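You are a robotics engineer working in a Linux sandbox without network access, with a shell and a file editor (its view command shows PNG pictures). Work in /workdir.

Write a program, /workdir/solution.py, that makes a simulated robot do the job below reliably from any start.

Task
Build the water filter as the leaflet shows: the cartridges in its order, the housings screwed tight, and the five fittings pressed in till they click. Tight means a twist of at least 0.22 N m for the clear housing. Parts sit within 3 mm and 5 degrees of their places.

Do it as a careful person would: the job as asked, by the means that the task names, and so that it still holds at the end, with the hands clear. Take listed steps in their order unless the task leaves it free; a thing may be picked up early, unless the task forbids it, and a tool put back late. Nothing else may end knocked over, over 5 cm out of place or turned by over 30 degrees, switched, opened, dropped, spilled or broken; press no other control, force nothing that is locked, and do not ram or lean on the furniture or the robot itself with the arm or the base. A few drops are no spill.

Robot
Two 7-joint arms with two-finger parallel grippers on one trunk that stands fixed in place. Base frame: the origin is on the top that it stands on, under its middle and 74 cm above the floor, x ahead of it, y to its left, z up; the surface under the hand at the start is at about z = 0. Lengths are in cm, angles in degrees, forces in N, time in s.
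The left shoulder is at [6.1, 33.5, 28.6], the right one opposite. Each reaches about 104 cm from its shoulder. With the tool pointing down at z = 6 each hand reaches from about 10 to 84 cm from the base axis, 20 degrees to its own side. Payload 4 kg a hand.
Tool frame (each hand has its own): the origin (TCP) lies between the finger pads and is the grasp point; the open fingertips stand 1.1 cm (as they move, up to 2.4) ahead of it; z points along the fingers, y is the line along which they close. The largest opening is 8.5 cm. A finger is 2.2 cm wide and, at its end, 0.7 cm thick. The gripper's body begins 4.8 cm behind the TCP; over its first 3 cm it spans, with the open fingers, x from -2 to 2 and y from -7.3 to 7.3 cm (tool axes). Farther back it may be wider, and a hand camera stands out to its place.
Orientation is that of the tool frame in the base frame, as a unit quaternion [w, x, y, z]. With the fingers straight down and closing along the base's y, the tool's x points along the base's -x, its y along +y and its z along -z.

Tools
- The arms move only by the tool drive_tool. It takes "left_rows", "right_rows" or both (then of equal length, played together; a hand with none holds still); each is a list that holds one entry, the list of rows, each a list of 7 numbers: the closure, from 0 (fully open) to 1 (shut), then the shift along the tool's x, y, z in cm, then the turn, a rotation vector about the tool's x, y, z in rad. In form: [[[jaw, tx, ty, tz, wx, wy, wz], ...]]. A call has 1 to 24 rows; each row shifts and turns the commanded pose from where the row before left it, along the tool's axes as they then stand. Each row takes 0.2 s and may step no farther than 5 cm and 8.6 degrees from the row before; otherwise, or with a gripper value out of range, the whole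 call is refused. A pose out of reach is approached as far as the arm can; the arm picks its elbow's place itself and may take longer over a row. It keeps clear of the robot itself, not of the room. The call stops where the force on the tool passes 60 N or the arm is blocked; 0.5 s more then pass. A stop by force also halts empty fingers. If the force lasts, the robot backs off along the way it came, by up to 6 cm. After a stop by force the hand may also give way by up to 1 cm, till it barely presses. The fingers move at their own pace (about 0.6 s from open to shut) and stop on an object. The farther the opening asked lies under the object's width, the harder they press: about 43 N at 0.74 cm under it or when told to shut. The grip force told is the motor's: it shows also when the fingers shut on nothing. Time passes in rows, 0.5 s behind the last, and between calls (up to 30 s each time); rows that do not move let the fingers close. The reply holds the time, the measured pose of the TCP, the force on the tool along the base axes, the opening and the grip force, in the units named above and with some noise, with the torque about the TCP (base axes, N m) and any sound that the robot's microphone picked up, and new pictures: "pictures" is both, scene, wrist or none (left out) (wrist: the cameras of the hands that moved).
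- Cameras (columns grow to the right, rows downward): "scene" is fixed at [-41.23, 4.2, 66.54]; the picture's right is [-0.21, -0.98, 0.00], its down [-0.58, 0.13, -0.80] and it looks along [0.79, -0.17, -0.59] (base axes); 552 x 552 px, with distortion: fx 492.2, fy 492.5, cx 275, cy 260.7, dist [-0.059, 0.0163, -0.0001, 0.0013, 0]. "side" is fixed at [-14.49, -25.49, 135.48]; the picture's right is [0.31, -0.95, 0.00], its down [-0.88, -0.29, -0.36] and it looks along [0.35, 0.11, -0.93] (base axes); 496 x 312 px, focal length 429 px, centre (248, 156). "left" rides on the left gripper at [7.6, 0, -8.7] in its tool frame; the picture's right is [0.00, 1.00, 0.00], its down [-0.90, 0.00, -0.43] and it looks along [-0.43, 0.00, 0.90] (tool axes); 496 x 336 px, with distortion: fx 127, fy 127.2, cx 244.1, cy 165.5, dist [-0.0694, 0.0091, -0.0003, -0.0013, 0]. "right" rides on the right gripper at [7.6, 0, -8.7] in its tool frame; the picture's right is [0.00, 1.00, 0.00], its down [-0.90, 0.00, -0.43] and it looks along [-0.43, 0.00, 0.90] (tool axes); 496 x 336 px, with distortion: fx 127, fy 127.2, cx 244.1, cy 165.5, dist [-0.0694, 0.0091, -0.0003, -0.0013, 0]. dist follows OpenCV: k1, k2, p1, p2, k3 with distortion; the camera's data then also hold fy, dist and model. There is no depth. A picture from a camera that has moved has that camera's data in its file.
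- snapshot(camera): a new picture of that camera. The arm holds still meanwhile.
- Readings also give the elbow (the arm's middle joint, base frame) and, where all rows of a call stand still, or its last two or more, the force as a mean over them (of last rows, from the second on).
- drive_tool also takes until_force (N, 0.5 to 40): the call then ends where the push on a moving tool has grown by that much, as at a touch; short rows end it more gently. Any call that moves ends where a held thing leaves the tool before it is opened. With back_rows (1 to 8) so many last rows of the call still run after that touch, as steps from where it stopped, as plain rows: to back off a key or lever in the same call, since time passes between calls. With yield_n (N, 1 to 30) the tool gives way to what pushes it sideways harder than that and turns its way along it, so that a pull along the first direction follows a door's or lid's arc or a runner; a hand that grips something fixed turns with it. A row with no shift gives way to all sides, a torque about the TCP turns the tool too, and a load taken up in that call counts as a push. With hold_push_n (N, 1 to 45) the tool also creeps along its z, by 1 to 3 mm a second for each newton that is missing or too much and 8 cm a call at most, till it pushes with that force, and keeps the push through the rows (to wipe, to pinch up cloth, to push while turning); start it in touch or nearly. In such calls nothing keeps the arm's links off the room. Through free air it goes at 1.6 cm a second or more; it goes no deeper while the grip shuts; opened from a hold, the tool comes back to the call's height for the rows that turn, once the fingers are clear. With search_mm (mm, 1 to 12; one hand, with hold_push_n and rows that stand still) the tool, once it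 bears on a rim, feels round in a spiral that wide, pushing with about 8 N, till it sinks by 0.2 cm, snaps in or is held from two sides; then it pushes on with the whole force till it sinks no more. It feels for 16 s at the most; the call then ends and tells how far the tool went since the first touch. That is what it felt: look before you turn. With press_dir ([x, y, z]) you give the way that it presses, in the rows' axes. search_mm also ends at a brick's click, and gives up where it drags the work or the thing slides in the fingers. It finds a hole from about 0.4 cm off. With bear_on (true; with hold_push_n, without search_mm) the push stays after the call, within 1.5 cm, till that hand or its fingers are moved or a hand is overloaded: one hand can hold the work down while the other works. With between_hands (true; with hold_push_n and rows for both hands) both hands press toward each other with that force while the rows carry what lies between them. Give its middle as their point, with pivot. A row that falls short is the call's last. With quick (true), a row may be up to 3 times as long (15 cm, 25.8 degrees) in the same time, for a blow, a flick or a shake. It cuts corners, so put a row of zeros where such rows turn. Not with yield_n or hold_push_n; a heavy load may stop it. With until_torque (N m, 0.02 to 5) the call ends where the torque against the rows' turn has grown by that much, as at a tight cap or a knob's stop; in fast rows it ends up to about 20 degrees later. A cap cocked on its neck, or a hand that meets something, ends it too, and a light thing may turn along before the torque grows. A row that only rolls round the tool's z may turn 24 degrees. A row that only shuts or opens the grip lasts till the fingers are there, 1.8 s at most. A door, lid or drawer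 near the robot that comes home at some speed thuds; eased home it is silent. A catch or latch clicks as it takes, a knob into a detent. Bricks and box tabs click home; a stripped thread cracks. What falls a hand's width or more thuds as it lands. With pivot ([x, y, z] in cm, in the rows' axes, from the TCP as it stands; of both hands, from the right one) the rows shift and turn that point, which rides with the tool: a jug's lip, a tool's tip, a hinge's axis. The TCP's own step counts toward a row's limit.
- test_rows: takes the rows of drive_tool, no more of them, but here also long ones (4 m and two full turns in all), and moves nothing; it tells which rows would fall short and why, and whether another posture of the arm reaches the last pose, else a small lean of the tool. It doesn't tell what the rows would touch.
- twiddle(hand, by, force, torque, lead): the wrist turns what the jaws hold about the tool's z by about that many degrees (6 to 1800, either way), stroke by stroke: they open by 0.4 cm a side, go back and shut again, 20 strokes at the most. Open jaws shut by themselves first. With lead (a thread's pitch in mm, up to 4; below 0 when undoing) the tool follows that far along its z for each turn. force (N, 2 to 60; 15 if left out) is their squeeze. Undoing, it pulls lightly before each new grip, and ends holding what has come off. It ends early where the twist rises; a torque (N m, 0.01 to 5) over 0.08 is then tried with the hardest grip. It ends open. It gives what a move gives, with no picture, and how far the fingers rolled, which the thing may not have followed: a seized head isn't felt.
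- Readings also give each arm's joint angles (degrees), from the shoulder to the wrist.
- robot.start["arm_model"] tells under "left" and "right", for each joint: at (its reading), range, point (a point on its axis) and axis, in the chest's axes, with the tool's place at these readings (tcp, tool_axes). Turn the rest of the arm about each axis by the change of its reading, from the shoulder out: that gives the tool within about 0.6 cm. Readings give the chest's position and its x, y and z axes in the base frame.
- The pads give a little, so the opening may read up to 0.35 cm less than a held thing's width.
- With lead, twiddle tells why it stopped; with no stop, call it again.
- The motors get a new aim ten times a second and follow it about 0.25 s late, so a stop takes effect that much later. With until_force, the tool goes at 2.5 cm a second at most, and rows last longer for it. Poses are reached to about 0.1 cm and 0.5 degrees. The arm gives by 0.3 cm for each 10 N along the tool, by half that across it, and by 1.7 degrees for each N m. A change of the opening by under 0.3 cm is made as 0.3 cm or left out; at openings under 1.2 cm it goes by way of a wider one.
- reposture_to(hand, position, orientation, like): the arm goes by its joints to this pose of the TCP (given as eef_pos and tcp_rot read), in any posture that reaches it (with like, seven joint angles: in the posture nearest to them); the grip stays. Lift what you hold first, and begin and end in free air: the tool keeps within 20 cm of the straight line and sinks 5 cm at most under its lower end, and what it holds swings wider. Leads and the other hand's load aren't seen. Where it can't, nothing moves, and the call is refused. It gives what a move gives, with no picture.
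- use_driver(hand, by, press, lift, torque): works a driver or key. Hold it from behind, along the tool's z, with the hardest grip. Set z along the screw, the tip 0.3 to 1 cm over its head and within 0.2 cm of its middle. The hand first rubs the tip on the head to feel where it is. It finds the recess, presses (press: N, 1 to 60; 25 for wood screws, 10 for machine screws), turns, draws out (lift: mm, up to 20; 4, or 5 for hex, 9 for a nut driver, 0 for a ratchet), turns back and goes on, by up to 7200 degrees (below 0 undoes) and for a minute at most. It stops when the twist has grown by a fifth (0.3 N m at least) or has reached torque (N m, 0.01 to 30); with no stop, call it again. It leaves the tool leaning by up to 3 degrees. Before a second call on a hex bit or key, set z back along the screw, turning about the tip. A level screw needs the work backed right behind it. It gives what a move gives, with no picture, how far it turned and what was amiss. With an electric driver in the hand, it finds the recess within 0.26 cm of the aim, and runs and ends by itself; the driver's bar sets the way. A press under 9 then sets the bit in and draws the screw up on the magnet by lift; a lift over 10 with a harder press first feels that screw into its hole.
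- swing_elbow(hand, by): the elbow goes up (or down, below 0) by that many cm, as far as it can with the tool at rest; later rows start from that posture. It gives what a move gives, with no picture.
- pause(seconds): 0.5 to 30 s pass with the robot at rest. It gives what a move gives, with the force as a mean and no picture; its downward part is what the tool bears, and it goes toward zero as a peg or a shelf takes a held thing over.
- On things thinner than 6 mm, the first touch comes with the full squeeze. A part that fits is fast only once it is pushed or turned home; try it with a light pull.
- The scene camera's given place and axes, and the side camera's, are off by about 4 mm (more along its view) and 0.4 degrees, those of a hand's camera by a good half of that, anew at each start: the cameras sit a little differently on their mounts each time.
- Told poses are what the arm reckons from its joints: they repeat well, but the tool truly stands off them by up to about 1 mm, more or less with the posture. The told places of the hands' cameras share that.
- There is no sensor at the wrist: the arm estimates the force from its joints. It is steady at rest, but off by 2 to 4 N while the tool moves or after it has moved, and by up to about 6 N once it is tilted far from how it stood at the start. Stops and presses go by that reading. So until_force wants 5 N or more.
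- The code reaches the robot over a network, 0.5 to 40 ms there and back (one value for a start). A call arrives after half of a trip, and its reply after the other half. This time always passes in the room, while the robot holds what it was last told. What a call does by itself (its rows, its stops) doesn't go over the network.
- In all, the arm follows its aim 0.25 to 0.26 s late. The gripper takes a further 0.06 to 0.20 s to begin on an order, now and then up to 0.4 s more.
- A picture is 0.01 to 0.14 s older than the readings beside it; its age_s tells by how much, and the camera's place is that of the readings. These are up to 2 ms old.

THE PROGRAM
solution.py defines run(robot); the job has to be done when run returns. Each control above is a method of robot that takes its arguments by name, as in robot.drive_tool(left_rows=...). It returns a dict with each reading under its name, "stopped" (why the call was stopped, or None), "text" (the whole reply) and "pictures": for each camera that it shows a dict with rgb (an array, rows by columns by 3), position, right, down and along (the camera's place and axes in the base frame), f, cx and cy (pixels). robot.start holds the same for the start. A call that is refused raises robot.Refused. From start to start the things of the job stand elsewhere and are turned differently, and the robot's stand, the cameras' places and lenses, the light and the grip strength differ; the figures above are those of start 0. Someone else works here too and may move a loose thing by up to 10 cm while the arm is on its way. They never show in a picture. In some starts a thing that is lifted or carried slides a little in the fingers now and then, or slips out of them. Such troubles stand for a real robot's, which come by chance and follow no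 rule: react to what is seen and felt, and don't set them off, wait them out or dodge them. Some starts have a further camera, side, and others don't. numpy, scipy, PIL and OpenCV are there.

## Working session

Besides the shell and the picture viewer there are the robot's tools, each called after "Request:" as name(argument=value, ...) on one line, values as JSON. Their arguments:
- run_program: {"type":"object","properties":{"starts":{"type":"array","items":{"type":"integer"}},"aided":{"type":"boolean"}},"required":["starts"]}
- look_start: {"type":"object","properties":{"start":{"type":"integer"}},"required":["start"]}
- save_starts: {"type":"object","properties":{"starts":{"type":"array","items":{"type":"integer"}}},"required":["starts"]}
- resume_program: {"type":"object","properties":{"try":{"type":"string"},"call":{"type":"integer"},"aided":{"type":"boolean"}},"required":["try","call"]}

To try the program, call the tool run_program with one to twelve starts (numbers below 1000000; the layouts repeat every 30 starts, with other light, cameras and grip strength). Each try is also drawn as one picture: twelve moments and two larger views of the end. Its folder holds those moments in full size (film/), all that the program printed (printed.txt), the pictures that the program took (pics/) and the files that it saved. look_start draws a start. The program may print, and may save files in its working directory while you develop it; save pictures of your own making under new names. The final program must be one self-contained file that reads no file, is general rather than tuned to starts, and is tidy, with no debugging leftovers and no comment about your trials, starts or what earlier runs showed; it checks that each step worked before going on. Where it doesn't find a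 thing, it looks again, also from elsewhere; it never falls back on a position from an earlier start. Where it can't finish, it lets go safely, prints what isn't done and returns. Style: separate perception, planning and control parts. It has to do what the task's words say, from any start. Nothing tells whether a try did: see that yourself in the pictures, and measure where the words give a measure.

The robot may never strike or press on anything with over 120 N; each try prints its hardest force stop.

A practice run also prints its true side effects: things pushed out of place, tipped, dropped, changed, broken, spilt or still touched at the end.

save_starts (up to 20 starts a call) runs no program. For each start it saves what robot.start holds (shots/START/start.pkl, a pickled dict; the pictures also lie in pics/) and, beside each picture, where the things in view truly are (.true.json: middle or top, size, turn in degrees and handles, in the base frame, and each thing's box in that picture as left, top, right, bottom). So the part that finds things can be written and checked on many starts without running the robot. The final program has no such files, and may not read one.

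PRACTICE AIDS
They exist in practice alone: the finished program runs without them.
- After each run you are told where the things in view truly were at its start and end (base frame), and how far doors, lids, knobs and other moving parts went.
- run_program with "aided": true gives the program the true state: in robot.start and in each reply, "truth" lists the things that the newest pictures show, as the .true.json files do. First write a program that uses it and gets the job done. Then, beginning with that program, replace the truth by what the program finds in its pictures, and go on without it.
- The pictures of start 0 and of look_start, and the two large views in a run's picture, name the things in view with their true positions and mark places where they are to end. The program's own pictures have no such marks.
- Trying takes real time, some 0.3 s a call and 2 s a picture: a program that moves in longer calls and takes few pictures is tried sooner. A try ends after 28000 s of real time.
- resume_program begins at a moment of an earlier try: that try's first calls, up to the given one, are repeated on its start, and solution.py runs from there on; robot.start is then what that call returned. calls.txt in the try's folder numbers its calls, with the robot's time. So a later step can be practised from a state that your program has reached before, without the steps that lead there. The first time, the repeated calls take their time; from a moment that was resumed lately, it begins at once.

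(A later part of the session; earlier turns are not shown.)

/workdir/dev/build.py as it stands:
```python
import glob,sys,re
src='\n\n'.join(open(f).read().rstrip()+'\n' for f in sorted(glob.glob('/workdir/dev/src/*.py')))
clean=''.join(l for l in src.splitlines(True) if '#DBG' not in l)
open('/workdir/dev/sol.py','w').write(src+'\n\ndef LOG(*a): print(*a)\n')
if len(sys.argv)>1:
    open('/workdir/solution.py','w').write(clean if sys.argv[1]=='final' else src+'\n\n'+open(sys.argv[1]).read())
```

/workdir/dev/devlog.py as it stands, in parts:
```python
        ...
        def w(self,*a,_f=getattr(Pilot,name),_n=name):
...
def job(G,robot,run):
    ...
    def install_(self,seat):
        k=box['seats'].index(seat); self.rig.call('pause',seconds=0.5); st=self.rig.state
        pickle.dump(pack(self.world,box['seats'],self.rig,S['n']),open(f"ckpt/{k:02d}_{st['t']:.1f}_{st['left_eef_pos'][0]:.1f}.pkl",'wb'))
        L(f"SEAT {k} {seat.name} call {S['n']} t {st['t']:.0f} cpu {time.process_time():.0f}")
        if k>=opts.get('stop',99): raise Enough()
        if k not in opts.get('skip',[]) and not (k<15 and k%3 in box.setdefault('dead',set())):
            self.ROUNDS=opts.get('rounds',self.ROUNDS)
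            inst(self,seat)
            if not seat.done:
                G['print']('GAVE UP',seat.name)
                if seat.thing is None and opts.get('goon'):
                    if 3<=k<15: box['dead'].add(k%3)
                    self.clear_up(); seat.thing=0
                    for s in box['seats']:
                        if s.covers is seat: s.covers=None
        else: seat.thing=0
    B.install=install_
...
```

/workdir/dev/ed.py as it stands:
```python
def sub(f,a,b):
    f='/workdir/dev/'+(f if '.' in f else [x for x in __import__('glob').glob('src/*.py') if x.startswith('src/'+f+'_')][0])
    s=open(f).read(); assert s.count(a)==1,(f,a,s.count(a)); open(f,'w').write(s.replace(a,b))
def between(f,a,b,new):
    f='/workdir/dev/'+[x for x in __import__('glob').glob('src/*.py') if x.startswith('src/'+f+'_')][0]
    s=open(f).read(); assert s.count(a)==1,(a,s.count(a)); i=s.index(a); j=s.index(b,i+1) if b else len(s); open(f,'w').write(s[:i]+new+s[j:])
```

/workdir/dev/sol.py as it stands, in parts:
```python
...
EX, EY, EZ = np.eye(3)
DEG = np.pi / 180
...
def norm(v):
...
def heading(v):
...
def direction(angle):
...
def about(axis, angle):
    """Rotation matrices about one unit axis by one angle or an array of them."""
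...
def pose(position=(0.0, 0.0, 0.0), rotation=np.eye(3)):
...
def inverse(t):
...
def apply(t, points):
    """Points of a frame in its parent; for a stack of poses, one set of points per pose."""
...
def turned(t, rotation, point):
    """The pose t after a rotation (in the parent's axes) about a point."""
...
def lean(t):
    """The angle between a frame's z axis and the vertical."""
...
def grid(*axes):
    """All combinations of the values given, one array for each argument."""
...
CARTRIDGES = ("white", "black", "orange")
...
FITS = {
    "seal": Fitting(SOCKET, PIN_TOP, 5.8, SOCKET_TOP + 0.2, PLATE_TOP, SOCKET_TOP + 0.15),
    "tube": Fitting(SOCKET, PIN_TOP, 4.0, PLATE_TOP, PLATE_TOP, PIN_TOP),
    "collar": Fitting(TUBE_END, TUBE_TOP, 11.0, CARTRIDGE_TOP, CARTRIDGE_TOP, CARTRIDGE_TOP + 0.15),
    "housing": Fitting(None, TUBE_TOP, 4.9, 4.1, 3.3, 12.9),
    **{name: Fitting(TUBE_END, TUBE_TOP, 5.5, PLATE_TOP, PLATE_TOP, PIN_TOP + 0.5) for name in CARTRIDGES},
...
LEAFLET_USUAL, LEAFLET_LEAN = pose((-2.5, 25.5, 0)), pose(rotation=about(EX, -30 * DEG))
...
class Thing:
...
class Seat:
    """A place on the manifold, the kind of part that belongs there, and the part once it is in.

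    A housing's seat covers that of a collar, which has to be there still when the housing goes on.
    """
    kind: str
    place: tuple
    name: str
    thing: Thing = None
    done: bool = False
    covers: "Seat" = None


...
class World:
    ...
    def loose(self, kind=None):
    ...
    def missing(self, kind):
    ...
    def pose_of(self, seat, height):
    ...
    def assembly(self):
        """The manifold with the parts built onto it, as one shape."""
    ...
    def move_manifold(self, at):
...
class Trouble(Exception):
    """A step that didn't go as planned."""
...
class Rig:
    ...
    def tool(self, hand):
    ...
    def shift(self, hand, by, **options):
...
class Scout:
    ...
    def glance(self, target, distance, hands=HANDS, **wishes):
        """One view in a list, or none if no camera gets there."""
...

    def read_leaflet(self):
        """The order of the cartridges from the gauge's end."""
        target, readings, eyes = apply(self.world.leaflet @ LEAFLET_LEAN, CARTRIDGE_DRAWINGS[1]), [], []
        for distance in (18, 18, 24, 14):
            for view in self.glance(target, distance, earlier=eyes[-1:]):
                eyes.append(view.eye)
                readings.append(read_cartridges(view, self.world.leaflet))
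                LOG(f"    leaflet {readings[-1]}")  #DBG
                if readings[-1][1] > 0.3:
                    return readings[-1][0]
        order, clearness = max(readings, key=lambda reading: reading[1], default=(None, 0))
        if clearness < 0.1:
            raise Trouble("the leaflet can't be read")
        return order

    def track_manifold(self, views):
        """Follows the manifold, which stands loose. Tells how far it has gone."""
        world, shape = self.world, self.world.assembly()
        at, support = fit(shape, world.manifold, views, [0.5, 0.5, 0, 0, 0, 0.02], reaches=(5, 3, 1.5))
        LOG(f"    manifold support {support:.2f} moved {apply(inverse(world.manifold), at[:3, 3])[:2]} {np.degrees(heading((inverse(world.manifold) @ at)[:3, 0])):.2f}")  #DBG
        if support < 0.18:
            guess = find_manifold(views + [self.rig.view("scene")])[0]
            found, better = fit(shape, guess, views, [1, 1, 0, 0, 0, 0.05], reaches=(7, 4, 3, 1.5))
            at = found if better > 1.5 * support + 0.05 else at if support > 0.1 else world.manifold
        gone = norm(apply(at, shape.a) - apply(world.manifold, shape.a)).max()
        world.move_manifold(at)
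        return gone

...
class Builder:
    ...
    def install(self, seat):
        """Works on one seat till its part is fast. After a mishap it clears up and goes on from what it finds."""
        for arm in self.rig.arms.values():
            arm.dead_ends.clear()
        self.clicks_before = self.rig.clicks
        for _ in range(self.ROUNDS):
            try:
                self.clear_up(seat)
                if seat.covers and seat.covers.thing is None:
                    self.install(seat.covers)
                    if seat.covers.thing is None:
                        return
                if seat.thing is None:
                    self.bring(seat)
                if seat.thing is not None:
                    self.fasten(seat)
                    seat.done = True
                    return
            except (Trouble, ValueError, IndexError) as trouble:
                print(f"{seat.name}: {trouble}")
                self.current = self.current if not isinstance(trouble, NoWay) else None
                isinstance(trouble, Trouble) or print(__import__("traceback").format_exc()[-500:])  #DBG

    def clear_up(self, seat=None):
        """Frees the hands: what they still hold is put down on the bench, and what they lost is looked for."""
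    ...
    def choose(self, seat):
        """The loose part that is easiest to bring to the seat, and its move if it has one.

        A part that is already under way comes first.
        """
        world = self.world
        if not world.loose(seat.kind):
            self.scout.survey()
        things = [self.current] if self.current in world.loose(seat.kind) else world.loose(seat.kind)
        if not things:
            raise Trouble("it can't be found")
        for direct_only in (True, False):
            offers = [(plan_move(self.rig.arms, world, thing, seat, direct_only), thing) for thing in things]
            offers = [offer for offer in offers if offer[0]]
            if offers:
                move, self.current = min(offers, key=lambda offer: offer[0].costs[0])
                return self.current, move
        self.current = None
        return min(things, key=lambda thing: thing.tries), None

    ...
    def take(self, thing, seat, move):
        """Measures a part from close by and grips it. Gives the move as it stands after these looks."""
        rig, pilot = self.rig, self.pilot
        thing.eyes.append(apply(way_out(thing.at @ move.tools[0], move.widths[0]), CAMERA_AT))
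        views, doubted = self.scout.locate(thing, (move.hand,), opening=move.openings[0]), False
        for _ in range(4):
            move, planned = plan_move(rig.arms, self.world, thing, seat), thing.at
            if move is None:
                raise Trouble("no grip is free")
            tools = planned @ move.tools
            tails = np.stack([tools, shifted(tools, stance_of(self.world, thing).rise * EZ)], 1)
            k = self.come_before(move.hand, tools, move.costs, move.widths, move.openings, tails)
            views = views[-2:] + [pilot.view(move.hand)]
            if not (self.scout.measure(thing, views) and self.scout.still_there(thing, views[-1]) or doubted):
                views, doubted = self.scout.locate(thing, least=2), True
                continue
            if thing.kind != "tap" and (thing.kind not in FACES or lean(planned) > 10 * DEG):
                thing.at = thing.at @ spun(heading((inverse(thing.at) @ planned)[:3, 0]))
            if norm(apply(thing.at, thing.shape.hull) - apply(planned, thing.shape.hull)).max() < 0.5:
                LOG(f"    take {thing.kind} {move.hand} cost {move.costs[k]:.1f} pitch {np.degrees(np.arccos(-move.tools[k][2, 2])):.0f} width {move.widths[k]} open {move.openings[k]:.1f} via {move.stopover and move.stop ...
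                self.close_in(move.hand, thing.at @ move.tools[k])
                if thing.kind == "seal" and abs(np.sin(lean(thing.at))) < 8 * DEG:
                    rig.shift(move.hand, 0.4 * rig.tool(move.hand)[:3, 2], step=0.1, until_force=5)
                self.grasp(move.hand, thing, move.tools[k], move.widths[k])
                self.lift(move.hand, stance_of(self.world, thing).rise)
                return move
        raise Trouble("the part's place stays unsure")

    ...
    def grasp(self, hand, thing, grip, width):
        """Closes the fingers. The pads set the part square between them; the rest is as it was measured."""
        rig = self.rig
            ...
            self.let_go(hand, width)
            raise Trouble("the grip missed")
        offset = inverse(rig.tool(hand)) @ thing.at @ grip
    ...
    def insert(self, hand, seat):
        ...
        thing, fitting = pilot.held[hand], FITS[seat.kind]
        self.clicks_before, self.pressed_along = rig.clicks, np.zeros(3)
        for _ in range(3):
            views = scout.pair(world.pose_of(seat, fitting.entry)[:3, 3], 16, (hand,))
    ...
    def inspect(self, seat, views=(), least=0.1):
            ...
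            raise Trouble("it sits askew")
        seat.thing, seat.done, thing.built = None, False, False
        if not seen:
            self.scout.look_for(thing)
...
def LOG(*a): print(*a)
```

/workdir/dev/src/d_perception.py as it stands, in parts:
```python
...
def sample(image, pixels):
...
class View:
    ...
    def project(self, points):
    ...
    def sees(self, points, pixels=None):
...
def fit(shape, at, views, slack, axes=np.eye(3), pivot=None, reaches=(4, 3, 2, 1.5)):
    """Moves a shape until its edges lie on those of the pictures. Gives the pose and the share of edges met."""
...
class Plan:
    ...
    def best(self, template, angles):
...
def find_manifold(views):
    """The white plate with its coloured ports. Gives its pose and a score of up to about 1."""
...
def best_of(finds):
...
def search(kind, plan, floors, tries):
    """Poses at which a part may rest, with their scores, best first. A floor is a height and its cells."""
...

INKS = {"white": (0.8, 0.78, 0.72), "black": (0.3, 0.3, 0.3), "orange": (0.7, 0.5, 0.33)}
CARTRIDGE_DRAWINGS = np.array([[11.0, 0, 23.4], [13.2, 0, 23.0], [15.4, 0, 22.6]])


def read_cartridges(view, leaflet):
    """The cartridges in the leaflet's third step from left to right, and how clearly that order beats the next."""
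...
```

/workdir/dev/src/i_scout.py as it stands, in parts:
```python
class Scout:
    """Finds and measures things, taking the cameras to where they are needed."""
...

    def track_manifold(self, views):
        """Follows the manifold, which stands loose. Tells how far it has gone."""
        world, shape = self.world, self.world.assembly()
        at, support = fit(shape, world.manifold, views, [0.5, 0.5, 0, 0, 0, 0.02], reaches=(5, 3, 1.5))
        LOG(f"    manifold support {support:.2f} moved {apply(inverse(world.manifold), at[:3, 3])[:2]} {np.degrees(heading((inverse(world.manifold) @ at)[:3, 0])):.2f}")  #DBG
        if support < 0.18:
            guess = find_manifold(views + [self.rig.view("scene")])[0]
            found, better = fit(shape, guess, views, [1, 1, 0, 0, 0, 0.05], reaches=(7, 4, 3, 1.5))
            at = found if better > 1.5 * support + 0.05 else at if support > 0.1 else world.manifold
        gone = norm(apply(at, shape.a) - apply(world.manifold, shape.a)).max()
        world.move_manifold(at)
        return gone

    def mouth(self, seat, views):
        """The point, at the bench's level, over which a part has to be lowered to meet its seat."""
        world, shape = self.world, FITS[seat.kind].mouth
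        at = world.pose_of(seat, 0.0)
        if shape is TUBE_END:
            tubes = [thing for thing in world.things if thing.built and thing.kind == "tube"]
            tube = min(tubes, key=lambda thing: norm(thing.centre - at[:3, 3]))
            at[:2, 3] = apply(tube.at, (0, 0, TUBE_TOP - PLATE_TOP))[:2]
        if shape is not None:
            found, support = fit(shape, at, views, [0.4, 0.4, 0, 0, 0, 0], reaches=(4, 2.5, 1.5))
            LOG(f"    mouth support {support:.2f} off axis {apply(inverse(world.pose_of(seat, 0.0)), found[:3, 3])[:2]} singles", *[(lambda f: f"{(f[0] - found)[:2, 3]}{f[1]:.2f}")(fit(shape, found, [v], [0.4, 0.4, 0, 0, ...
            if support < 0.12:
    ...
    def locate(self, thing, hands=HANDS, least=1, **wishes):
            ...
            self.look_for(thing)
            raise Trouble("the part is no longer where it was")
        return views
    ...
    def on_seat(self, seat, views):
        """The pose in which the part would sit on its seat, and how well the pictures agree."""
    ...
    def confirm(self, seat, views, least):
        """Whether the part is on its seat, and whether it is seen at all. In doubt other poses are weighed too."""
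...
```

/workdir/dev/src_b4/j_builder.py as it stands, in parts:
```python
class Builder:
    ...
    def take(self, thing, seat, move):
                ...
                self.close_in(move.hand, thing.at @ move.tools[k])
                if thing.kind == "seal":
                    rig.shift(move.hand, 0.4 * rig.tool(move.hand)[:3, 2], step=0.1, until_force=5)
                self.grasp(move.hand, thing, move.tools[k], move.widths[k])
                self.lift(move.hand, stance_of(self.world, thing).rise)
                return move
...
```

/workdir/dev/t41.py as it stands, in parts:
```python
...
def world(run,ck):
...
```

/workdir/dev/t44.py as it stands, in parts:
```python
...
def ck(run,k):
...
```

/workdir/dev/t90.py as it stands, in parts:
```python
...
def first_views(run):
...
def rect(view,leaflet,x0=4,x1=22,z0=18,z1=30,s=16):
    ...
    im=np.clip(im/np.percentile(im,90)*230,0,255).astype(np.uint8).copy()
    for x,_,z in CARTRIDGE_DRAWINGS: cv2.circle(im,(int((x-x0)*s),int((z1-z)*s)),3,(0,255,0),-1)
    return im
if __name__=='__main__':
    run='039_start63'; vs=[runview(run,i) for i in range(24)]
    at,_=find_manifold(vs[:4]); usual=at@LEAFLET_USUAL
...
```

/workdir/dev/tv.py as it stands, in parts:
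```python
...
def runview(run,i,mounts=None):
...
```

View /workdir/v/a.png

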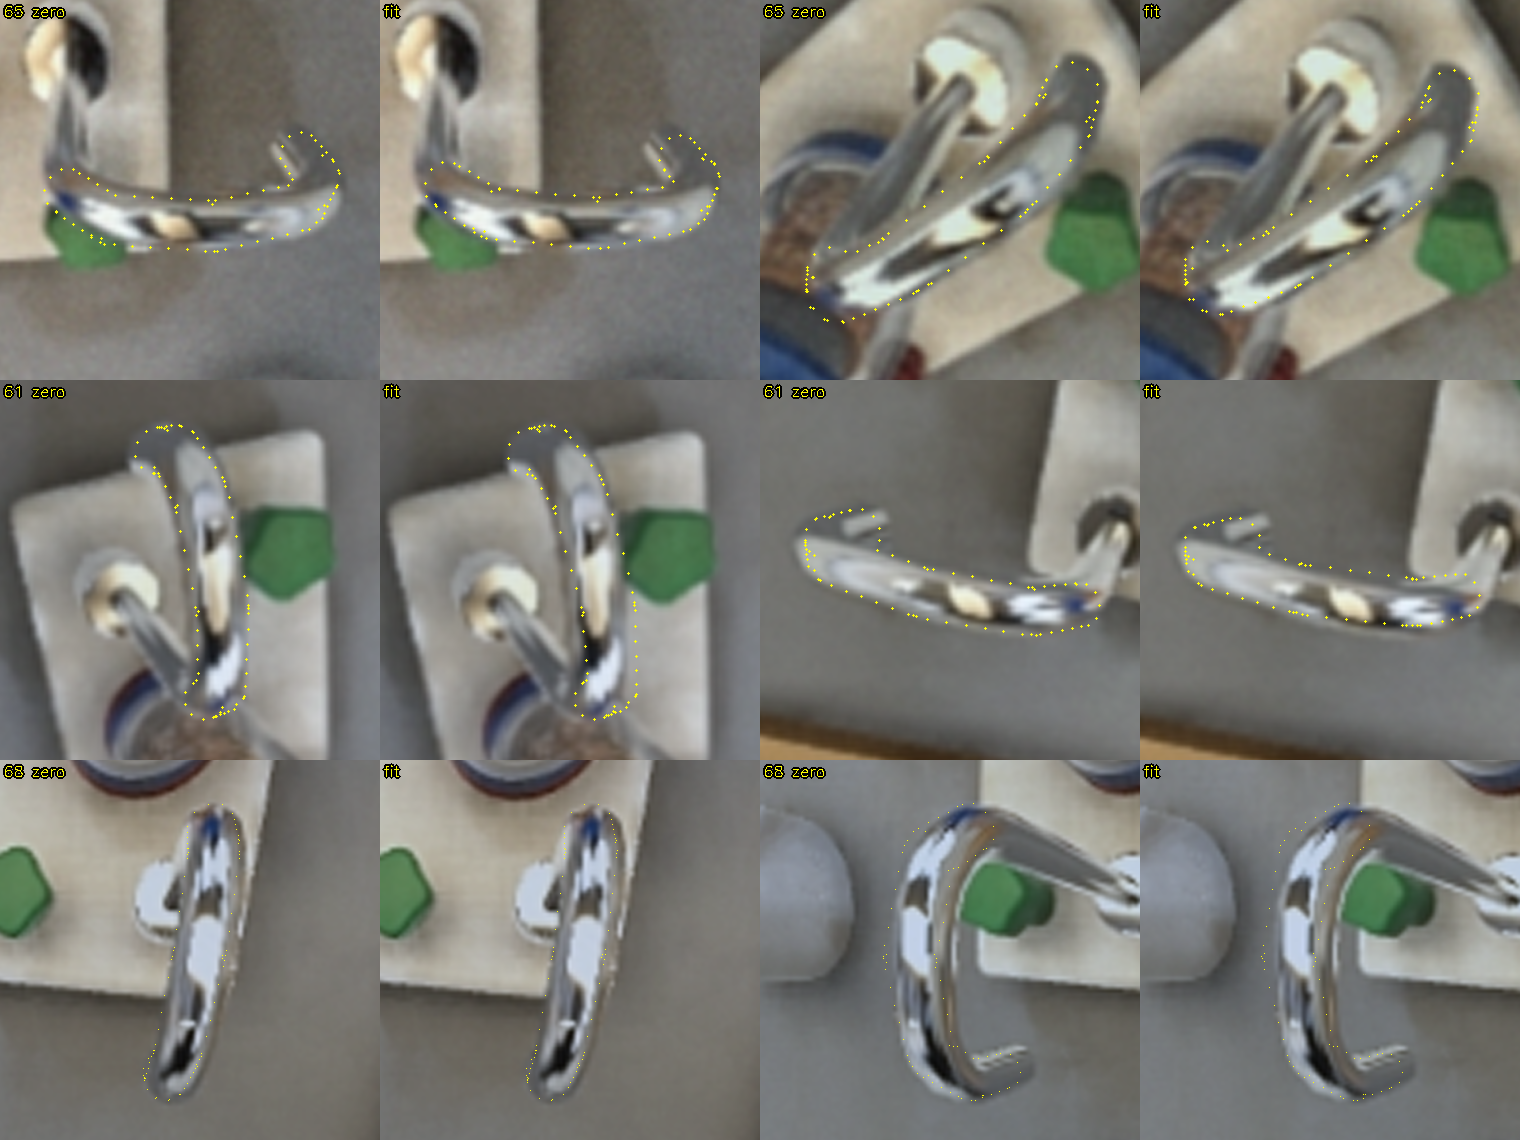

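```bash
cd /workdir/dev; grep -n "class Trouble" -A8 src/*.py; grep -n "class NoWay" -A3 src/*.py; PYTHONPATH=. python3 - <<'P'
from ed import *
s=open('src/d_perception.py').read()
a=s.index('def read_cartridges')
s=s[:a]+'''def cartridge_misfits(view, leaflet):
    """How badly each order of the cartridges, with blank paper round them, suits the leaflet's third step."""
    def box(xs, zs):
        return np.stack(grid(xs, [0.0], zs), -1)

    places = np.outer([-1, 0, 1, -2, -1.5, -0.5, 0.5, 1.5, 2], CARTRIDGE_PITCH)
    centres = CARTRIDGE_DRAWING + box(np.linspace(-3, 3, 41), np.linspace(-2.4, 1.6, 17))
    points = centres[:, None, None, None] + np.multiply.outer([0.9, 1, 1.1], places)[:, :, None]
    points = apply(leaflet @ LEAFLET_LEAN, points + box((-0.2, 0, 0.2), (-0.4, 0, 0.4)))
    pixels = view.project(points)
    colours = sample(view.colour, pixels).mean(-2)[view.sees(points, pixels).all((-1, -2))]
    colours /= np.maximum(np.median(colours[:, 3:], 1, keepdims=True), 0.1)
    smudges = 0.5 * norm(colours[:, 3:] - 1).sum(1)
    return np.array([(norm(colours[:, :3] - [INKS[name] for name in order]).sum(1) + smudges).min(initial=1.5)
                     for order in ORDERS])
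'''
a=s.index('CARTRIDGE_DRAWINGS ='); b=s.index('\n',a)
s=s[:a]+'''ORDERS = list(permutations(CARTRIDGES))
CARTRIDGE_DRAWING, CARTRIDGE_PITCH = np.array([13.2, 0, 23.4]), np.array([2.2, 0, -0.4])'''+s[b:]
open('src/d_perception.py','w').write(s)
between('i','    def read_leaflet','    def track_manifold','''    def read_leaflet(self):
        """The order of the cartridges from the gauge's end. Views are added till one order clearly suits best."""
        target, misfits, eyes = apply(self.world.leaflet @ LEAFLET_LEAN, CARTRIDGE_DRAWING), np.zeros(len(ORDERS)), []
        for distance in (20, 20, 26, 16, 30, 20):
            for view in self.glance(target, distance, earlier=eyes[-1:]):
                eyes.append(view.eye)
                misfits += cartridge_misfits(view, self.world.leaflet)
            LOG(f"    leaflet {misfits}")  #DBG
            if np.ptp(np.sort(misfits)[:2]) > 0.35:
                return ORDERS[misfits.argmin()]
        raise Trouble("the leaflet can't be read")

''')
P
python3 build.py; sed -i 's/for x,_,z in CARTRIDGE_DRAWINGS:/for x,_,z in CARTRIDGE_DRAWING+np.outer([-1,0,1],CARTRIDGE_PITCH):/' t90.py; cat > t91.py <<'P'
from t90 import *
rng=np.random.default_rng(0); out=[]; K=ORDERS.index(('white','black','orange'))
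def margin(m): return np.delete(m,K).min()-m[K]
t=time.time()
for run in sorted(glob.glob('/workdir/runs/03[3-69]_*')):
    run=os.path.basename(run)
    try: w,_=ck(run,0); v=runview(run,first_views(run)[-1])
    except Exception: continue
    m=[cartridge_misfits(v,w.leaflet)]+[cartridge_misfits(v,w.leaflet@pose((*rng.normal(0,.7,2),0))) for _ in range(6)]
    c=np.array([margin(x) for x in m]); out.append((c[0],m[0][K]))
    if c.min()<.3: print(run,c.round(2),m[0])
print(len(out),np.sort(out,0).T,time.time()-t)
run='039_start63'; vs=[runview(run,i) for i in range(24)]
at,_=find_manifold(vs[:4]); usual=at@LEAFLET_USUAL
for d in ((2.7,.4,0),(3.5,-1,0),(1.5,1.8,0),(4,1.5,0),(0,0,0)): print(d,[round(margin(cartridge_misfits(v,usual@pose(d))),2) for v in vs[20:]])
P
python3 t91.py
```

```text
src/g_rig.py:5:class Trouble(Exception):
src/g_rig.py-6-    """A step that didn't go as planned."""
src/g_rig.py-7-
src/g_rig.py-8-
src/g_rig.py-9-class NoWay(Trouble):
src/g_rig.py-10-    """There is no free path or no room for a hand."""
src/g_rig.py-11-
src/g_rig.py-12-
src/g_rig.py-13-class Rig:
src/g_rig.py:9:class NoWay(Trouble):
src/g_rig.py-10-    """There is no free path or no room for a hand."""
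src/g_rig.py-11-
src/g_rig.py-12-
033_start44 [0. 0. 0. 0. 0. 0. 0.] [1.5 1.5 1.5 1.5 1.5 1.5]
034_start44 [0. 0. 0. 0. 0. 0. 0.] [1.5 1.5 1.5 1.5 1.5 1.5]
035_start30 [0.29 0.34 0.29 0.29 0.3  0.32 0.31] [0.55 0.97 1.35 1.07 1.37 0.85]
035_start33 [0.29 0.28 0.36 0.31 0.33 0.33 0.4 ] [0.52 0.86 1.5  0.81 1.5  1.14]
035_start36 [0.22 0.16 0.13 0.27 0.07 0.02 0.24] [0.56 0.88 1.42 1.04 1.4  0.78]
035_start38 [0.37 0.36 0.25 0.31 0.35 0.32 0.36] [0.43 0.79 1.32 0.99 1.32 0.91]
035_start39 [0.23 0.23 0.18 0.28 0.28 0.22 0.26] [0.63 0.93 1.4  0.86 1.38 1.06]
035_start40 [0.27 0.27 0.31 0.37 0.42 0.29 0.28] [0.52 0.79 1.31 0.91 1.24 1.04]
035_start41 [0.32 0.26 0.37 0.37 0.39 0.28 0.32] [0.55 0.87 1.5  0.98 1.48 1.15]
036_start42 [0.28 0.29 0.3  0.25 0.31 0.26 0.34] [0.63 0.91 1.5  0.95 1.5  1.15]
036_start51 [ 0.23  0.3   0.25 -0.17 -0.88  0.29  0.29] [0.65 0.88 1.5  0.92 1.5  1.06]
036_start52 [0.34 0.38 0.24 0.32 0.43 0.33 0.35] [0.38 0.73 1.28 0.97 1.26 0.93]
036_start54 [0.39 0.36 0.25 0.37 0.3  0.24 0.38] [0.35 0.74 1.25 0.93 1.23 0.78]
036_start55 [0.35 0.36 0.39 0.32 0.42 0.39 0.29] [0.44 0.79 1.38 0.98 1.37 1.03]
036_start58 [0.36 0.44 0.3  0.43 0.4  0.42 0.4 ] [0.42 0.78 1.3  0.97 1.29 0.9 ]
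036_start59 [0.43 0.4  0.01 0.33 0.41 0.44 0.38] [0.42 0.85 1.39 0.93 1.38 1.05]
039_start60 [0.3  0.3  0.35 0.37 0.31 0.38 0.41] [0.47 0.77 1.35 0.86 1.32 0.92]
039_start61 [0.35 0.31 0.3  0.3  0.18 0.33 0.33] [0.49 0.86 1.32 1.12 1.35 0.84]
039_start65 [0.33 0.41 0.34 0.24 0.3  0.34 0.32] [0.37 0.7  1.29 0.93 1.26 0.76]
039_start66 [0.3  0.43 0.22 0.4  0.44 0.21 0.31] [0.49 0.82 1.35 1.03 1.37 0.79]
039_start68 [0.34 0.18 0.38 0.33 0.37 0.36 0.39] [0.47 0.86 1.29 0.98 1.3  0.8 ]
039_start69 [0.41 0.42 0.4  0.24 0.41 0.42 0.41] [0.37 0.78 1.3  0.92 1.29 0.88]
039_start70 [0.31 0.29 0.27 0.29 0.27 0.24 0.26] [0.39 0.7  1.25 0.9  1.22 0.75]
37 [[0.   0.   0.22 0.23 0.23 0.27 0.28 0.29 0.29 0.3  0.3  0.31 0.32 0.32 0.33 0.34 0.34 0.34 0.35 0.35 0.35 0.35 0.35 0.35 0.35 0.36 0.36 0.36 0.37 0.37 0.39 0.41 0.41 0.42 0.42 0.43 0.45]
 [0.32 0.33 0.35 0.35 0.35 0.36 0.37 0.37 0.37 0.38 0.38 0.39 0.4  0.4  0.41 0.42 0.42 0.42 0.43 0.44 0.45 0.47 0.47 0.47 0.49 0.49 0.52 0.52 0.52 0.55 0.55 0.56 0.63 0.63 0.65 1.5  1.5 ]] 9.613528490066528
(2.7, 0.4, 0) [np.float64(0.39), np.float64(0.43), np.float64(0.36), np.float64(0.25)]
(3.5, -1, 0) [np.float64(0.27), np.float64(0.24), np.float64(0.3), np.float64(0.33)]
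(1.5, 1.8, 0) [np.float64(0.53), np.float64(0.44), np.float64(0.38), np.float64(0.18)]
(4, 1.5, 0) [np.float64(0.43), np.float64(0.45), np.float64(0.39), np.float64(0.18)]
(0, 0, 0) [np.float64(0.4), np.float64(0.38), np.float64(0.38), np.float64(0.21)]
```

```bash
cd /workdir/dev; PYTHONPATH=. python3 - <<'P'
from ed import *
s=open('src/d_perception.py').read()
a=s.index('def cartridge_misfits')
s=s[:a]+'''def cartridge_misfits(view, leaflet):
    """How badly each order of the cartridges suits the leaflet's third step, with its arrows and the paper between."""
    def box(xs, zs):
        return np.stack(grid(xs, [0.0], zs), -1)

    places = np.outer([-1, 0, 1, -1, 0, 1, -2, -1.5, -0.5, 0.5, 1.5, 2], CARTRIDGE_PITCH)
    places[3:6, 2] -= 1.5
    centres = CARTRIDGE_DRAWING + box(np.linspace(-3, 3, 41), np.linspace(-3, 1.6, 19))
    points = centres[:, None, None, None] + np.multiply.outer([0.9, 1, 1.1], places)[:, :, None]
    points = apply(leaflet @ LEAFLET_LEAN, points + box((-0.2, 0, 0.2), (-0.3, 0, 0.3)))
    pixels = view.project(points)
    colours = sample(view.colour, pixels).mean(-2)[view.sees(points[..., :6, :, :], pixels[..., :6, :, :]).all((2, 3))]
    colours /= np.maximum(np.median(colours[:, 6:], 1, keepdims=True), 0.1)
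    rest = norm(colours[:, 3:6] - INKS["arrow"]).sum(1) + 0.5 * np.minimum(norm(colours[:, 6:] - 1), 0.4).sum(1)
    DBG.append(colours[(norm(colours[:, :3] - [INKS[name] for name in ORDERS[0]]).sum(1) + rest).argmin()]) if len(rest) else 0  #DBG
    return np.array([(norm(colours[:, :3] - [INKS[name] for name in order]).sum(1) + rest).min(initial=1.6)
                     for order in ORDERS])
'''
s=s.replace('''"orange": (0.7, 0.5, 0.33)}''','''"orange": (0.7, 0.5, 0.33), "arrow": (0.75, 0.6, 0.6)}\nDBG = []  #DBG''')
open('src/d_perception.py','w').write(s)
P
python3 build.py; sed -i 's/c.min()<.3/c.min()<.4/' t91.py; echo 'print(np.median(sol.DBG,0),np.std(sol.DBG,0)[:6])' >> t91.py; python3 t91.py
```

```text
033_start44 [0. 0. 0. 0. 0. 0. 0.] [1.6 1.6 1.6 1.6 1.6 1.6]
034_start44 [0. 0. 0. 0. 0. 0. 0.] [1.6 1.6 1.6 1.6 1.6 1.6]
035_start31 [0.44 0.45 0.45 0.41 0.42 0.44 0.38] [0.71 1.15 1.6  1.38 1.58 1.18]
035_start33 [0.31 0.33 0.38 0.33 0.29 0.43 0.33] [0.92 1.23 1.6  1.27 1.6  1.6 ]
035_start36 [0.43 0.31 0.19 0.37 0.25 0.21 0.37] [0.83 1.36 1.6  1.49 1.6  1.26]
035_start37 [0.48 0.49 0.48 0.42 0.37 0.41 0.47] [0.67 1.17 1.59 1.42 1.54 1.15]
035_start38 [0.36 0.39 0.33 0.32 0.35 0.32 0.41] [0.78 1.22 1.6  1.42 1.6  1.14]
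035_start39 [0.38 0.36 0.36 0.37 0.32 0.36 0.34] [0.97 1.35 1.6  1.51 1.6  1.43]
035_start40 [0.35 0.27 0.32 0.42 0.3  0.34 0.37] [0.85 1.2  1.6  1.33 1.6  1.29]
035_start41 [0.37 0.37 0.36 0.4  0.4  0.37 0.36] [0.95 1.32 1.6  1.6  1.6  1.42]
036_start42 [0.41 0.41 0.4  0.39 0.29 0.4  0.32] [0.97 1.37 1.6  1.5  1.6  1.41]
036_start48 [0.4  0.42 0.43 0.39 0.45 0.35 0.4 ] [0.87 1.27 1.6  1.43 1.6  1.33]
036_start50 [0.39 0.37 0.36 0.41 0.42 0.41 0.35] [0.79 1.18 1.6  1.38 1.6  1.33]
036_start51 [0.29 0.35 0.25 0.27 0.   0.38 0.34] [1.02 1.31 1.6  1.58 1.6  1.57]
036_start52 [0.35 0.42 0.43 0.38 0.4  0.34 0.37] [0.69 1.05 1.6  1.46 1.57 1.15]
036_start53 [0.4  0.43 0.47 0.44 0.49 0.42 0.42] [0.77 1.17 1.6  1.53 1.6  1.2 ]
036_start54 [0.4  0.38 0.32 0.42 0.43 0.45 0.37] [0.68 1.08 1.53 1.27 1.48 1.1 ]
036_start55 [0.28 0.34 0.39 0.34 0.31 0.4  0.31] [0.92 1.2  1.6  1.48 1.6  1.38]
036_start56 [0.39 0.43 0.44 0.47 0.44 0.4  0.43] [0.84 1.25 1.6  1.6  1.6  1.23]
036_start57 [0.41 0.4  0.44 0.43 0.4  0.41 0.43] [0.7  1.16 1.6  1.4  1.56 1.11]
036_start58 [0.39 0.43 0.4  0.45 0.4  0.43 0.45] [0.75 1.19 1.6  1.49 1.6  1.14]
036_start59 [0.39 0.44 0.   0.34 0.41 0.42 0.47] [0.8  1.19 1.6  1.47 1.6  1.26]
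039_start60 [0.37 0.42 0.38 0.35 0.38 0.43 0.45] [0.81 1.18 1.6  1.24 1.6  1.18]
039_start61 [0.4  0.4  0.45 0.36 0.36 0.36 0.42] [0.76 1.25 1.6  1.46 1.6  1.16]
039_start62 [0.4  0.48 0.41 0.38 0.45 0.43 0.38] [0.77 1.18 1.6  1.55 1.6  1.29]
039_start64 [0.43 0.43 0.38 0.47 0.42 0.47 0.46] [0.65 1.08 1.6  1.36 1.57 1.12]
039_start66 [0.43 0.44 0.41 0.42 0.46 0.29 0.44] [0.76 1.19 1.6  1.52 1.6  1.2 ]
039_start67 [0.47 0.38 0.39 0.4  0.4  0.34 0.37] [0.64 1.11 1.6  1.5  1.6  1.19]
039_start68 [0.3  0.24 0.39 0.37 0.4  0.41 0.37] [0.88 1.27 1.6  1.35 1.6  1.18]
039_start69 [0.47 0.44 0.45 0.37 0.44 0.47 0.44] [0.66 1.13 1.6  1.47 1.6  1.15]
039_start70 [0.33 0.45 0.33 0.3  0.33 0.36 0.37] [0.73 1.07 1.6  1.36 1.5  1.06]
37 [[0.   0.   0.28 0.29 0.3  0.31 0.33 0.35 0.35 0.36 0.37 0.37 0.38 0.39 0.39 0.39 0.39 0.4  0.4  0.4  0.4  0.4  0.41 0.41 0.41 0.41 0.42 0.43 0.43 0.43 0.44 0.44 0.47 0.47 0.47 0.48 0.48]
 [0.62 0.62 0.62 0.64 0.65 0.66 0.67 0.67 0.68 0.69 0.7  0.71 0.71 0.73 0.75 0.75 0.76 0.76 0.77 0.77 0.78 0.79 0.8  0.81 0.83 0.84 0.85 0.87 0.88 0.92 0.92 0.95 0.97 0.97 1.02 1.6  1.6 ]] 11.793351411819458
(2.7, 0.4, 0) [np.float64(0.45), np.float64(0.43), np.float64(0.46), np.float64(0.35)]
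(3.5, -1, 0) [np.float64(0.4), np.float64(0.32), np.float64(0.41), np.float64(0.35)]
(1.5, 1.8, 0) [np.float64(0.46), np.float64(0.43), np.float64(0.45), np.float64(0.49)]
(4, 1.5, 0) [np.float64(0.55), np.float64(0.42), np.float64(0.42), np.float64(0.38)]
(0, 0, 0) [np.float64(0.5), np.float64(0.4), np.float64(0.51), np.float64(0.26)]
[[0.71 0.69 0.65]
 [0.29 0.28 0.28]
 [0.52 0.43 0.36]
 [0.73 0.64 0.65]
 [0.71 0.62 0.63]
 [0.71 0.61 0.61]
 [1.03 1.03 1.04]
 [1.01 1.02 1.02]
 [1.01 1.01 1.01]
 [0.99 0.99 0.99]
 [0.98 0.98 0.98]
 [0.98 0.97 0.97]] [[0.05 0.04 0.04]
 [0.06 0.06 0.06]
 [0.03 0.03 0.03]
 [0.04 0.05 0.05]
 [0.02 0.03 0.03]
 [0.03 0.03 0.03]]
```

```bash
cd /workdir/dev; PYTHONPATH=. python3 - <<'P'
from ed import *
sub('d','''INKS = {"white": (0.8, 0.78, 0.72), "black": (0.3, 0.3, 0.3), "orange": (0.7, 0.5, 0.33), "arrow": (0.75, 0.6, 0.6)}''','''INKS = {"white": (0.7, 0.68, 0.64), "black": (0.28, 0.28, 0.28), "orange": (0.53, 0.42, 0.34),
        "arrow": (0.72, 0.62, 0.62)}''')
sub('i',"np.ptp(np.sort(misfits)[:2]) > 0.35:","np.ptp(np.sort(misfits)[:2]) > 0.65:")
P
python3 build.py; sed -i 's/c.min()<.4/c.min()<.2/' t91.py; python3 t91.py | head -20
```

```text
033_start44 [0. 0. 0. 0. 0. 0. 0.] [1.6 1.6 1.6 1.6 1.6 1.6]
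034_start44 [0. 0. 0. 0. 0. 0. 0.] [1.6 1.6 1.6 1.6 1.6 1.6]
036_start51 [0.34 0.31 0.32 0.23 0.   0.42 0.38] [0.71 1.05 1.6  1.6  1.6  1.54]
036_start59 [0.51 0.52 0.   0.45 0.41 0.52 0.49] [0.4  0.9  1.54 1.39 1.55 1.11]
37 [[0.   0.   0.34 0.36 0.41 0.43 0.44 0.46 0.46 0.46 0.46 0.47 0.47 0.48 0.48 0.49 0.49 0.49 0.49 0.49 0.49 0.5  0.5  0.51 0.51 0.51 0.51 0.51 0.51 0.51 0.52 0.52 0.52 0.54 0.54 0.55 0.56]
 [0.18 0.19 0.25 0.27 0.28 0.28 0.29 0.3  0.3  0.32 0.33 0.34 0.35 0.36 0.36 0.36 0.37 0.37 0.37 0.37 0.39 0.4  0.4  0.43 0.43 0.45 0.45 0.46 0.46 0.48 0.55 0.63 0.65 0.7  0.71 1.6  1.6 ]] 11.506279945373535
(2.7, 0.4, 0) [np.float64(0.51), np.float64(0.49), np.float64(0.53), np.float64(0.34)]
(3.5, -1, 0) [np.float64(0.52), np.float64(0.49), np.float64(0.5), np.float64(0.31)]
(1.5, 1.8, 0) [np.float64(0.53), np.float64(0.5), np.float64(0.49), np.float64(0.42)]
(4, 1.5, 0) [np.float64(0.55), np.float64(0.45), np.float64(0.54), np.float64(0.42)]
(0, 0, 0) [np.float64(0.52), np.float64(0.46), np.float64(0.52), np.float64(0.37)]
[[0.69 0.68 0.63]
 [0.27 0.27 0.27]
 [0.51 0.42 0.36]
 [0.72 0.63 0.64]
 [0.71 0.62 0.63]
 [0.71 0.61 0.61]
 [1.03 1.03 1.04]
 [1.02 1.02 1.03]
 [1.01 1.01 1.01]
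```

```bash
cd /workdir/dev; sed -i '/^DBG = \[\]/d; /DBG.append(colours/d' src/d_perception.py; PYTHONPATH=. python3 - <<'P'
from ed import *
between('i','    def track_manifold','    def mouth','''    def track_manifold(self, views):
        """Follows the manifold, which stands loose and may have swung round a socket. Tells how far it has gone."""
        world, shape = self.world, self.world.assembly()

        def fitted(guess):
            return fit(shape, guess, views, [0.5, 0.5, 0, 0, 0, 0.02], reaches=(5, 3, 1.5))

        at, support = fitted(world.manifold)
        LOG(f"    manifold support {support:.2f} moved {apply(inverse(world.manifold), at[:3, 3])[:2]} {np.degrees(heading((inverse(world.manifold) @ at)[:3, 0])):.2f}")  #DBG
        if support < 0.34:
            guesses = [turned(world.manifold, about(EZ, angle * DEG), apply(world.manifold, (*place, 0)))
                       for place in SOCKETS for angle in (-13, -8, -4, 4, 8, 13)]
            guesses += [world.manifold @ pose(direction(angle)) for angle in np.arange(4) * np.pi / 2]
            if support < 0.18:
                guess = find_manifold(views + [self.rig.view("scene")])[0]
                guesses.append(fit(shape, guess, views, [1, 1, 0, 0, 0, 0.05], reaches=(7, 4))[0])
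            found, better = fitted(best_of(map(fitted, guesses))[0])
            LOG(f"    manifold anew {better:.2f} moved {apply(inverse(world.manifold), found[:3, 3])[:2]} {np.degrees(heading((inverse(world.manifold) @ found)[:3, 0])):.2f} {'TAKEN' * (better > 1.35 * support + 0.05)}")  #DBG
            at = found if better > 1.35 * support + 0.05 else at if support > 0.1 else world.manifold
        gone = norm(apply(at, shape.a) - apply(world.manifold, shape.a)).max()
        world.move_manifold(at)
        return gone

''')
sub('g','''class Rig:''','''class Lost(Trouble):
    """A part isn't where it was thought to be."""


class Rig:''')
sub('i','raise Trouble("the part is no longer where it was")','raise Lost("the part is no longer where it was")')
sub('j','''raise Trouble("it can't be found")''','''raise Lost("it can't be found")''')
sub('j','''raise Trouble("the grip missed")''','''raise Lost("the grip missed")''')
sub('j','''        self.clicks_before = self.rig.clicks
        for _ in range(self.ROUNDS):
            try:
                self.clear_up(seat)
''','''        self.clicks_before, lost = self.rig.clicks, False
        for _ in range(self.ROUNDS):
            try:
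                self.clear_up(seat)
                if lost and seat.doubted:
                    self.scout.look_again(seat)
''')
sub('j','''                self.current = self.current if not isinstance(trouble, NoWay) else None
''','''                self.current, lost = None if isinstance(trouble, NoWay) else self.current, isinstance(trouble, Lost)
''')
sub('j','''        seat.thing, seat.done, thing.built = None, False, False
''','''        seat.thing, seat.done, seat.doubted, thing.built = None, False, True, False
''')
sub('j','''        self.clicks_before, self.pressed_along = rig.clicks, np.zeros(3)
''','''        self.clicks_before, self.pressed_along, seat.doubted = rig.clicks, np.zeros(3), False
''')
sub('f','''    done: bool = False
''','''    done: bool = False
    doubted: bool = False
''')
sub('j','''                if thing.kind == "seal" and abs(np.sin(lean(thing.at))) < 8 * DEG:
                    rig.shift(move.hand, 0.4 * rig.tool(move.hand)[:3, 2], step=0.1, until_force=5)
''','''                if thing.kind == "seal":
                    deeper = 0.4 if thing.tries < 2 else 0.7
                    rig.shift(move.hand, deeper * rig.tool(move.hand)[:3, 2], step=0.1, until_force=5)
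''')
s=open('src/i_scout.py').read().rstrip('\n')+'''

    def look_again(self, seat):
        """A part that was missed on its seat and doesn't turn up elsewhere may be there after all."""
        world = self.world
        trial = replace(seat, thing=Thing(seat.kind, world.pose_of(seat, FITS[seat.kind].home), built=True))
        if self.confirm(trial, [], 0.2)[0]:
            if not world.missing(seat.kind):
                world.things.remove(world.loose(seat.kind)[-1])
            world.things.append(trial.thing)
            seat.thing, seat.doubted = trial.thing, False
'''
open('src/i_scout.py','w').write(s)
s=open('devlog.py').read()
s=s.replace("                        if s.covers is seat: s.covers=None\n","                        pass\n")
open('devlog.py','w').write(s)
P
grep -n "def best_of" -A5 src/*.py; python3 build.py; cat > t95.py <<'P'
from t72 import *
import re,os,types
sol.LOG=print
run='039_start64'; w,seats=ck(run,14)
sc=Scout(types.SimpleNamespace(view=lambda c:runview(run,0)),None,w)
t=time.time(); vs=[runview(run,i) for i in (133,134)]; sc.track_manifold(vs); print(time.time()-t,[w.pose_of(s,0)[:2,3] for s in seats[:3]])
print(sc.on_seat(seats[11],vs)[1])
# low-support cases elsewhere
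for run in sorted(glob.glob('/workdir/runs/039*')):
    run=os.path.basename(run); k=None; last=[]; n=0
    if run[-2:] in('63','64'): continue
    for l in open(f'/workdir/runs/{run}/log.txt'):
        if l.startswith('SEAT'): k=int(l.split()[1]); first=True
        m=re.search(r' view (\d+) ',l)
        if m: last.append(int(m[1]))
        m=re.search(r'manifold support ([\d.]+)',l)
        if m and float(m[1])<.27 and k is not None and k<19 and n<2:
            n+=1; w,seats=ck(run,k); sc.world=w; print(run,k,m[1]); sc.track_manifold([runview(run,last[-1])])
P
python3 t95.py 2>&1 | cut -c1-150
```

```text
src/d_perception.py:373:def best_of(finds):
src/d_perception.py-374-    return max(finds, key=lambda find: find[1])
src/d_perception.py-375-
src/d_perception.py-376-
src/d_perception.py-377-def match(kind, at, views, slack, reaches=(4, 3, 2, 1.5)):
src/d_perception.py-378-    """Fits a part to the pictures. The knob is tried with its corners turned in several ways."""
    manifold support 0.21 moved [ 0.13 -0.14] -0.11
    manifold anew 0.47 moved [ 0.13 -0.13] -6.81 TAKEN
3.770620346069336 [array([29.36, 20.63]), array([28.37, 11.89]), array([27.37,  3.15])]
    manifold support 0.47 moved [0. 0.] 0.00
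    collar 0.38 bare 0.46
    inspect collar score 0.38 off [ 0.06  0.06 -0.  ] lean 0.0
0.37983114628174974
039_start65 18 0.26
    manifold support 0.32 moved [0.14 0.  ] -0.14
    manifold anew 0.32 moved [0.16 0.04] -0.35 
039_start68 17 0.24
    manifold support 0.36 moved [0.02 0.04] -0.09
039_start69 15 0.11
    manifold support 0.21 moved [-0.    0.42] -0.01
    manifold anew 0.38 moved [-0.03  0.82] -2.80 TAKEN
```

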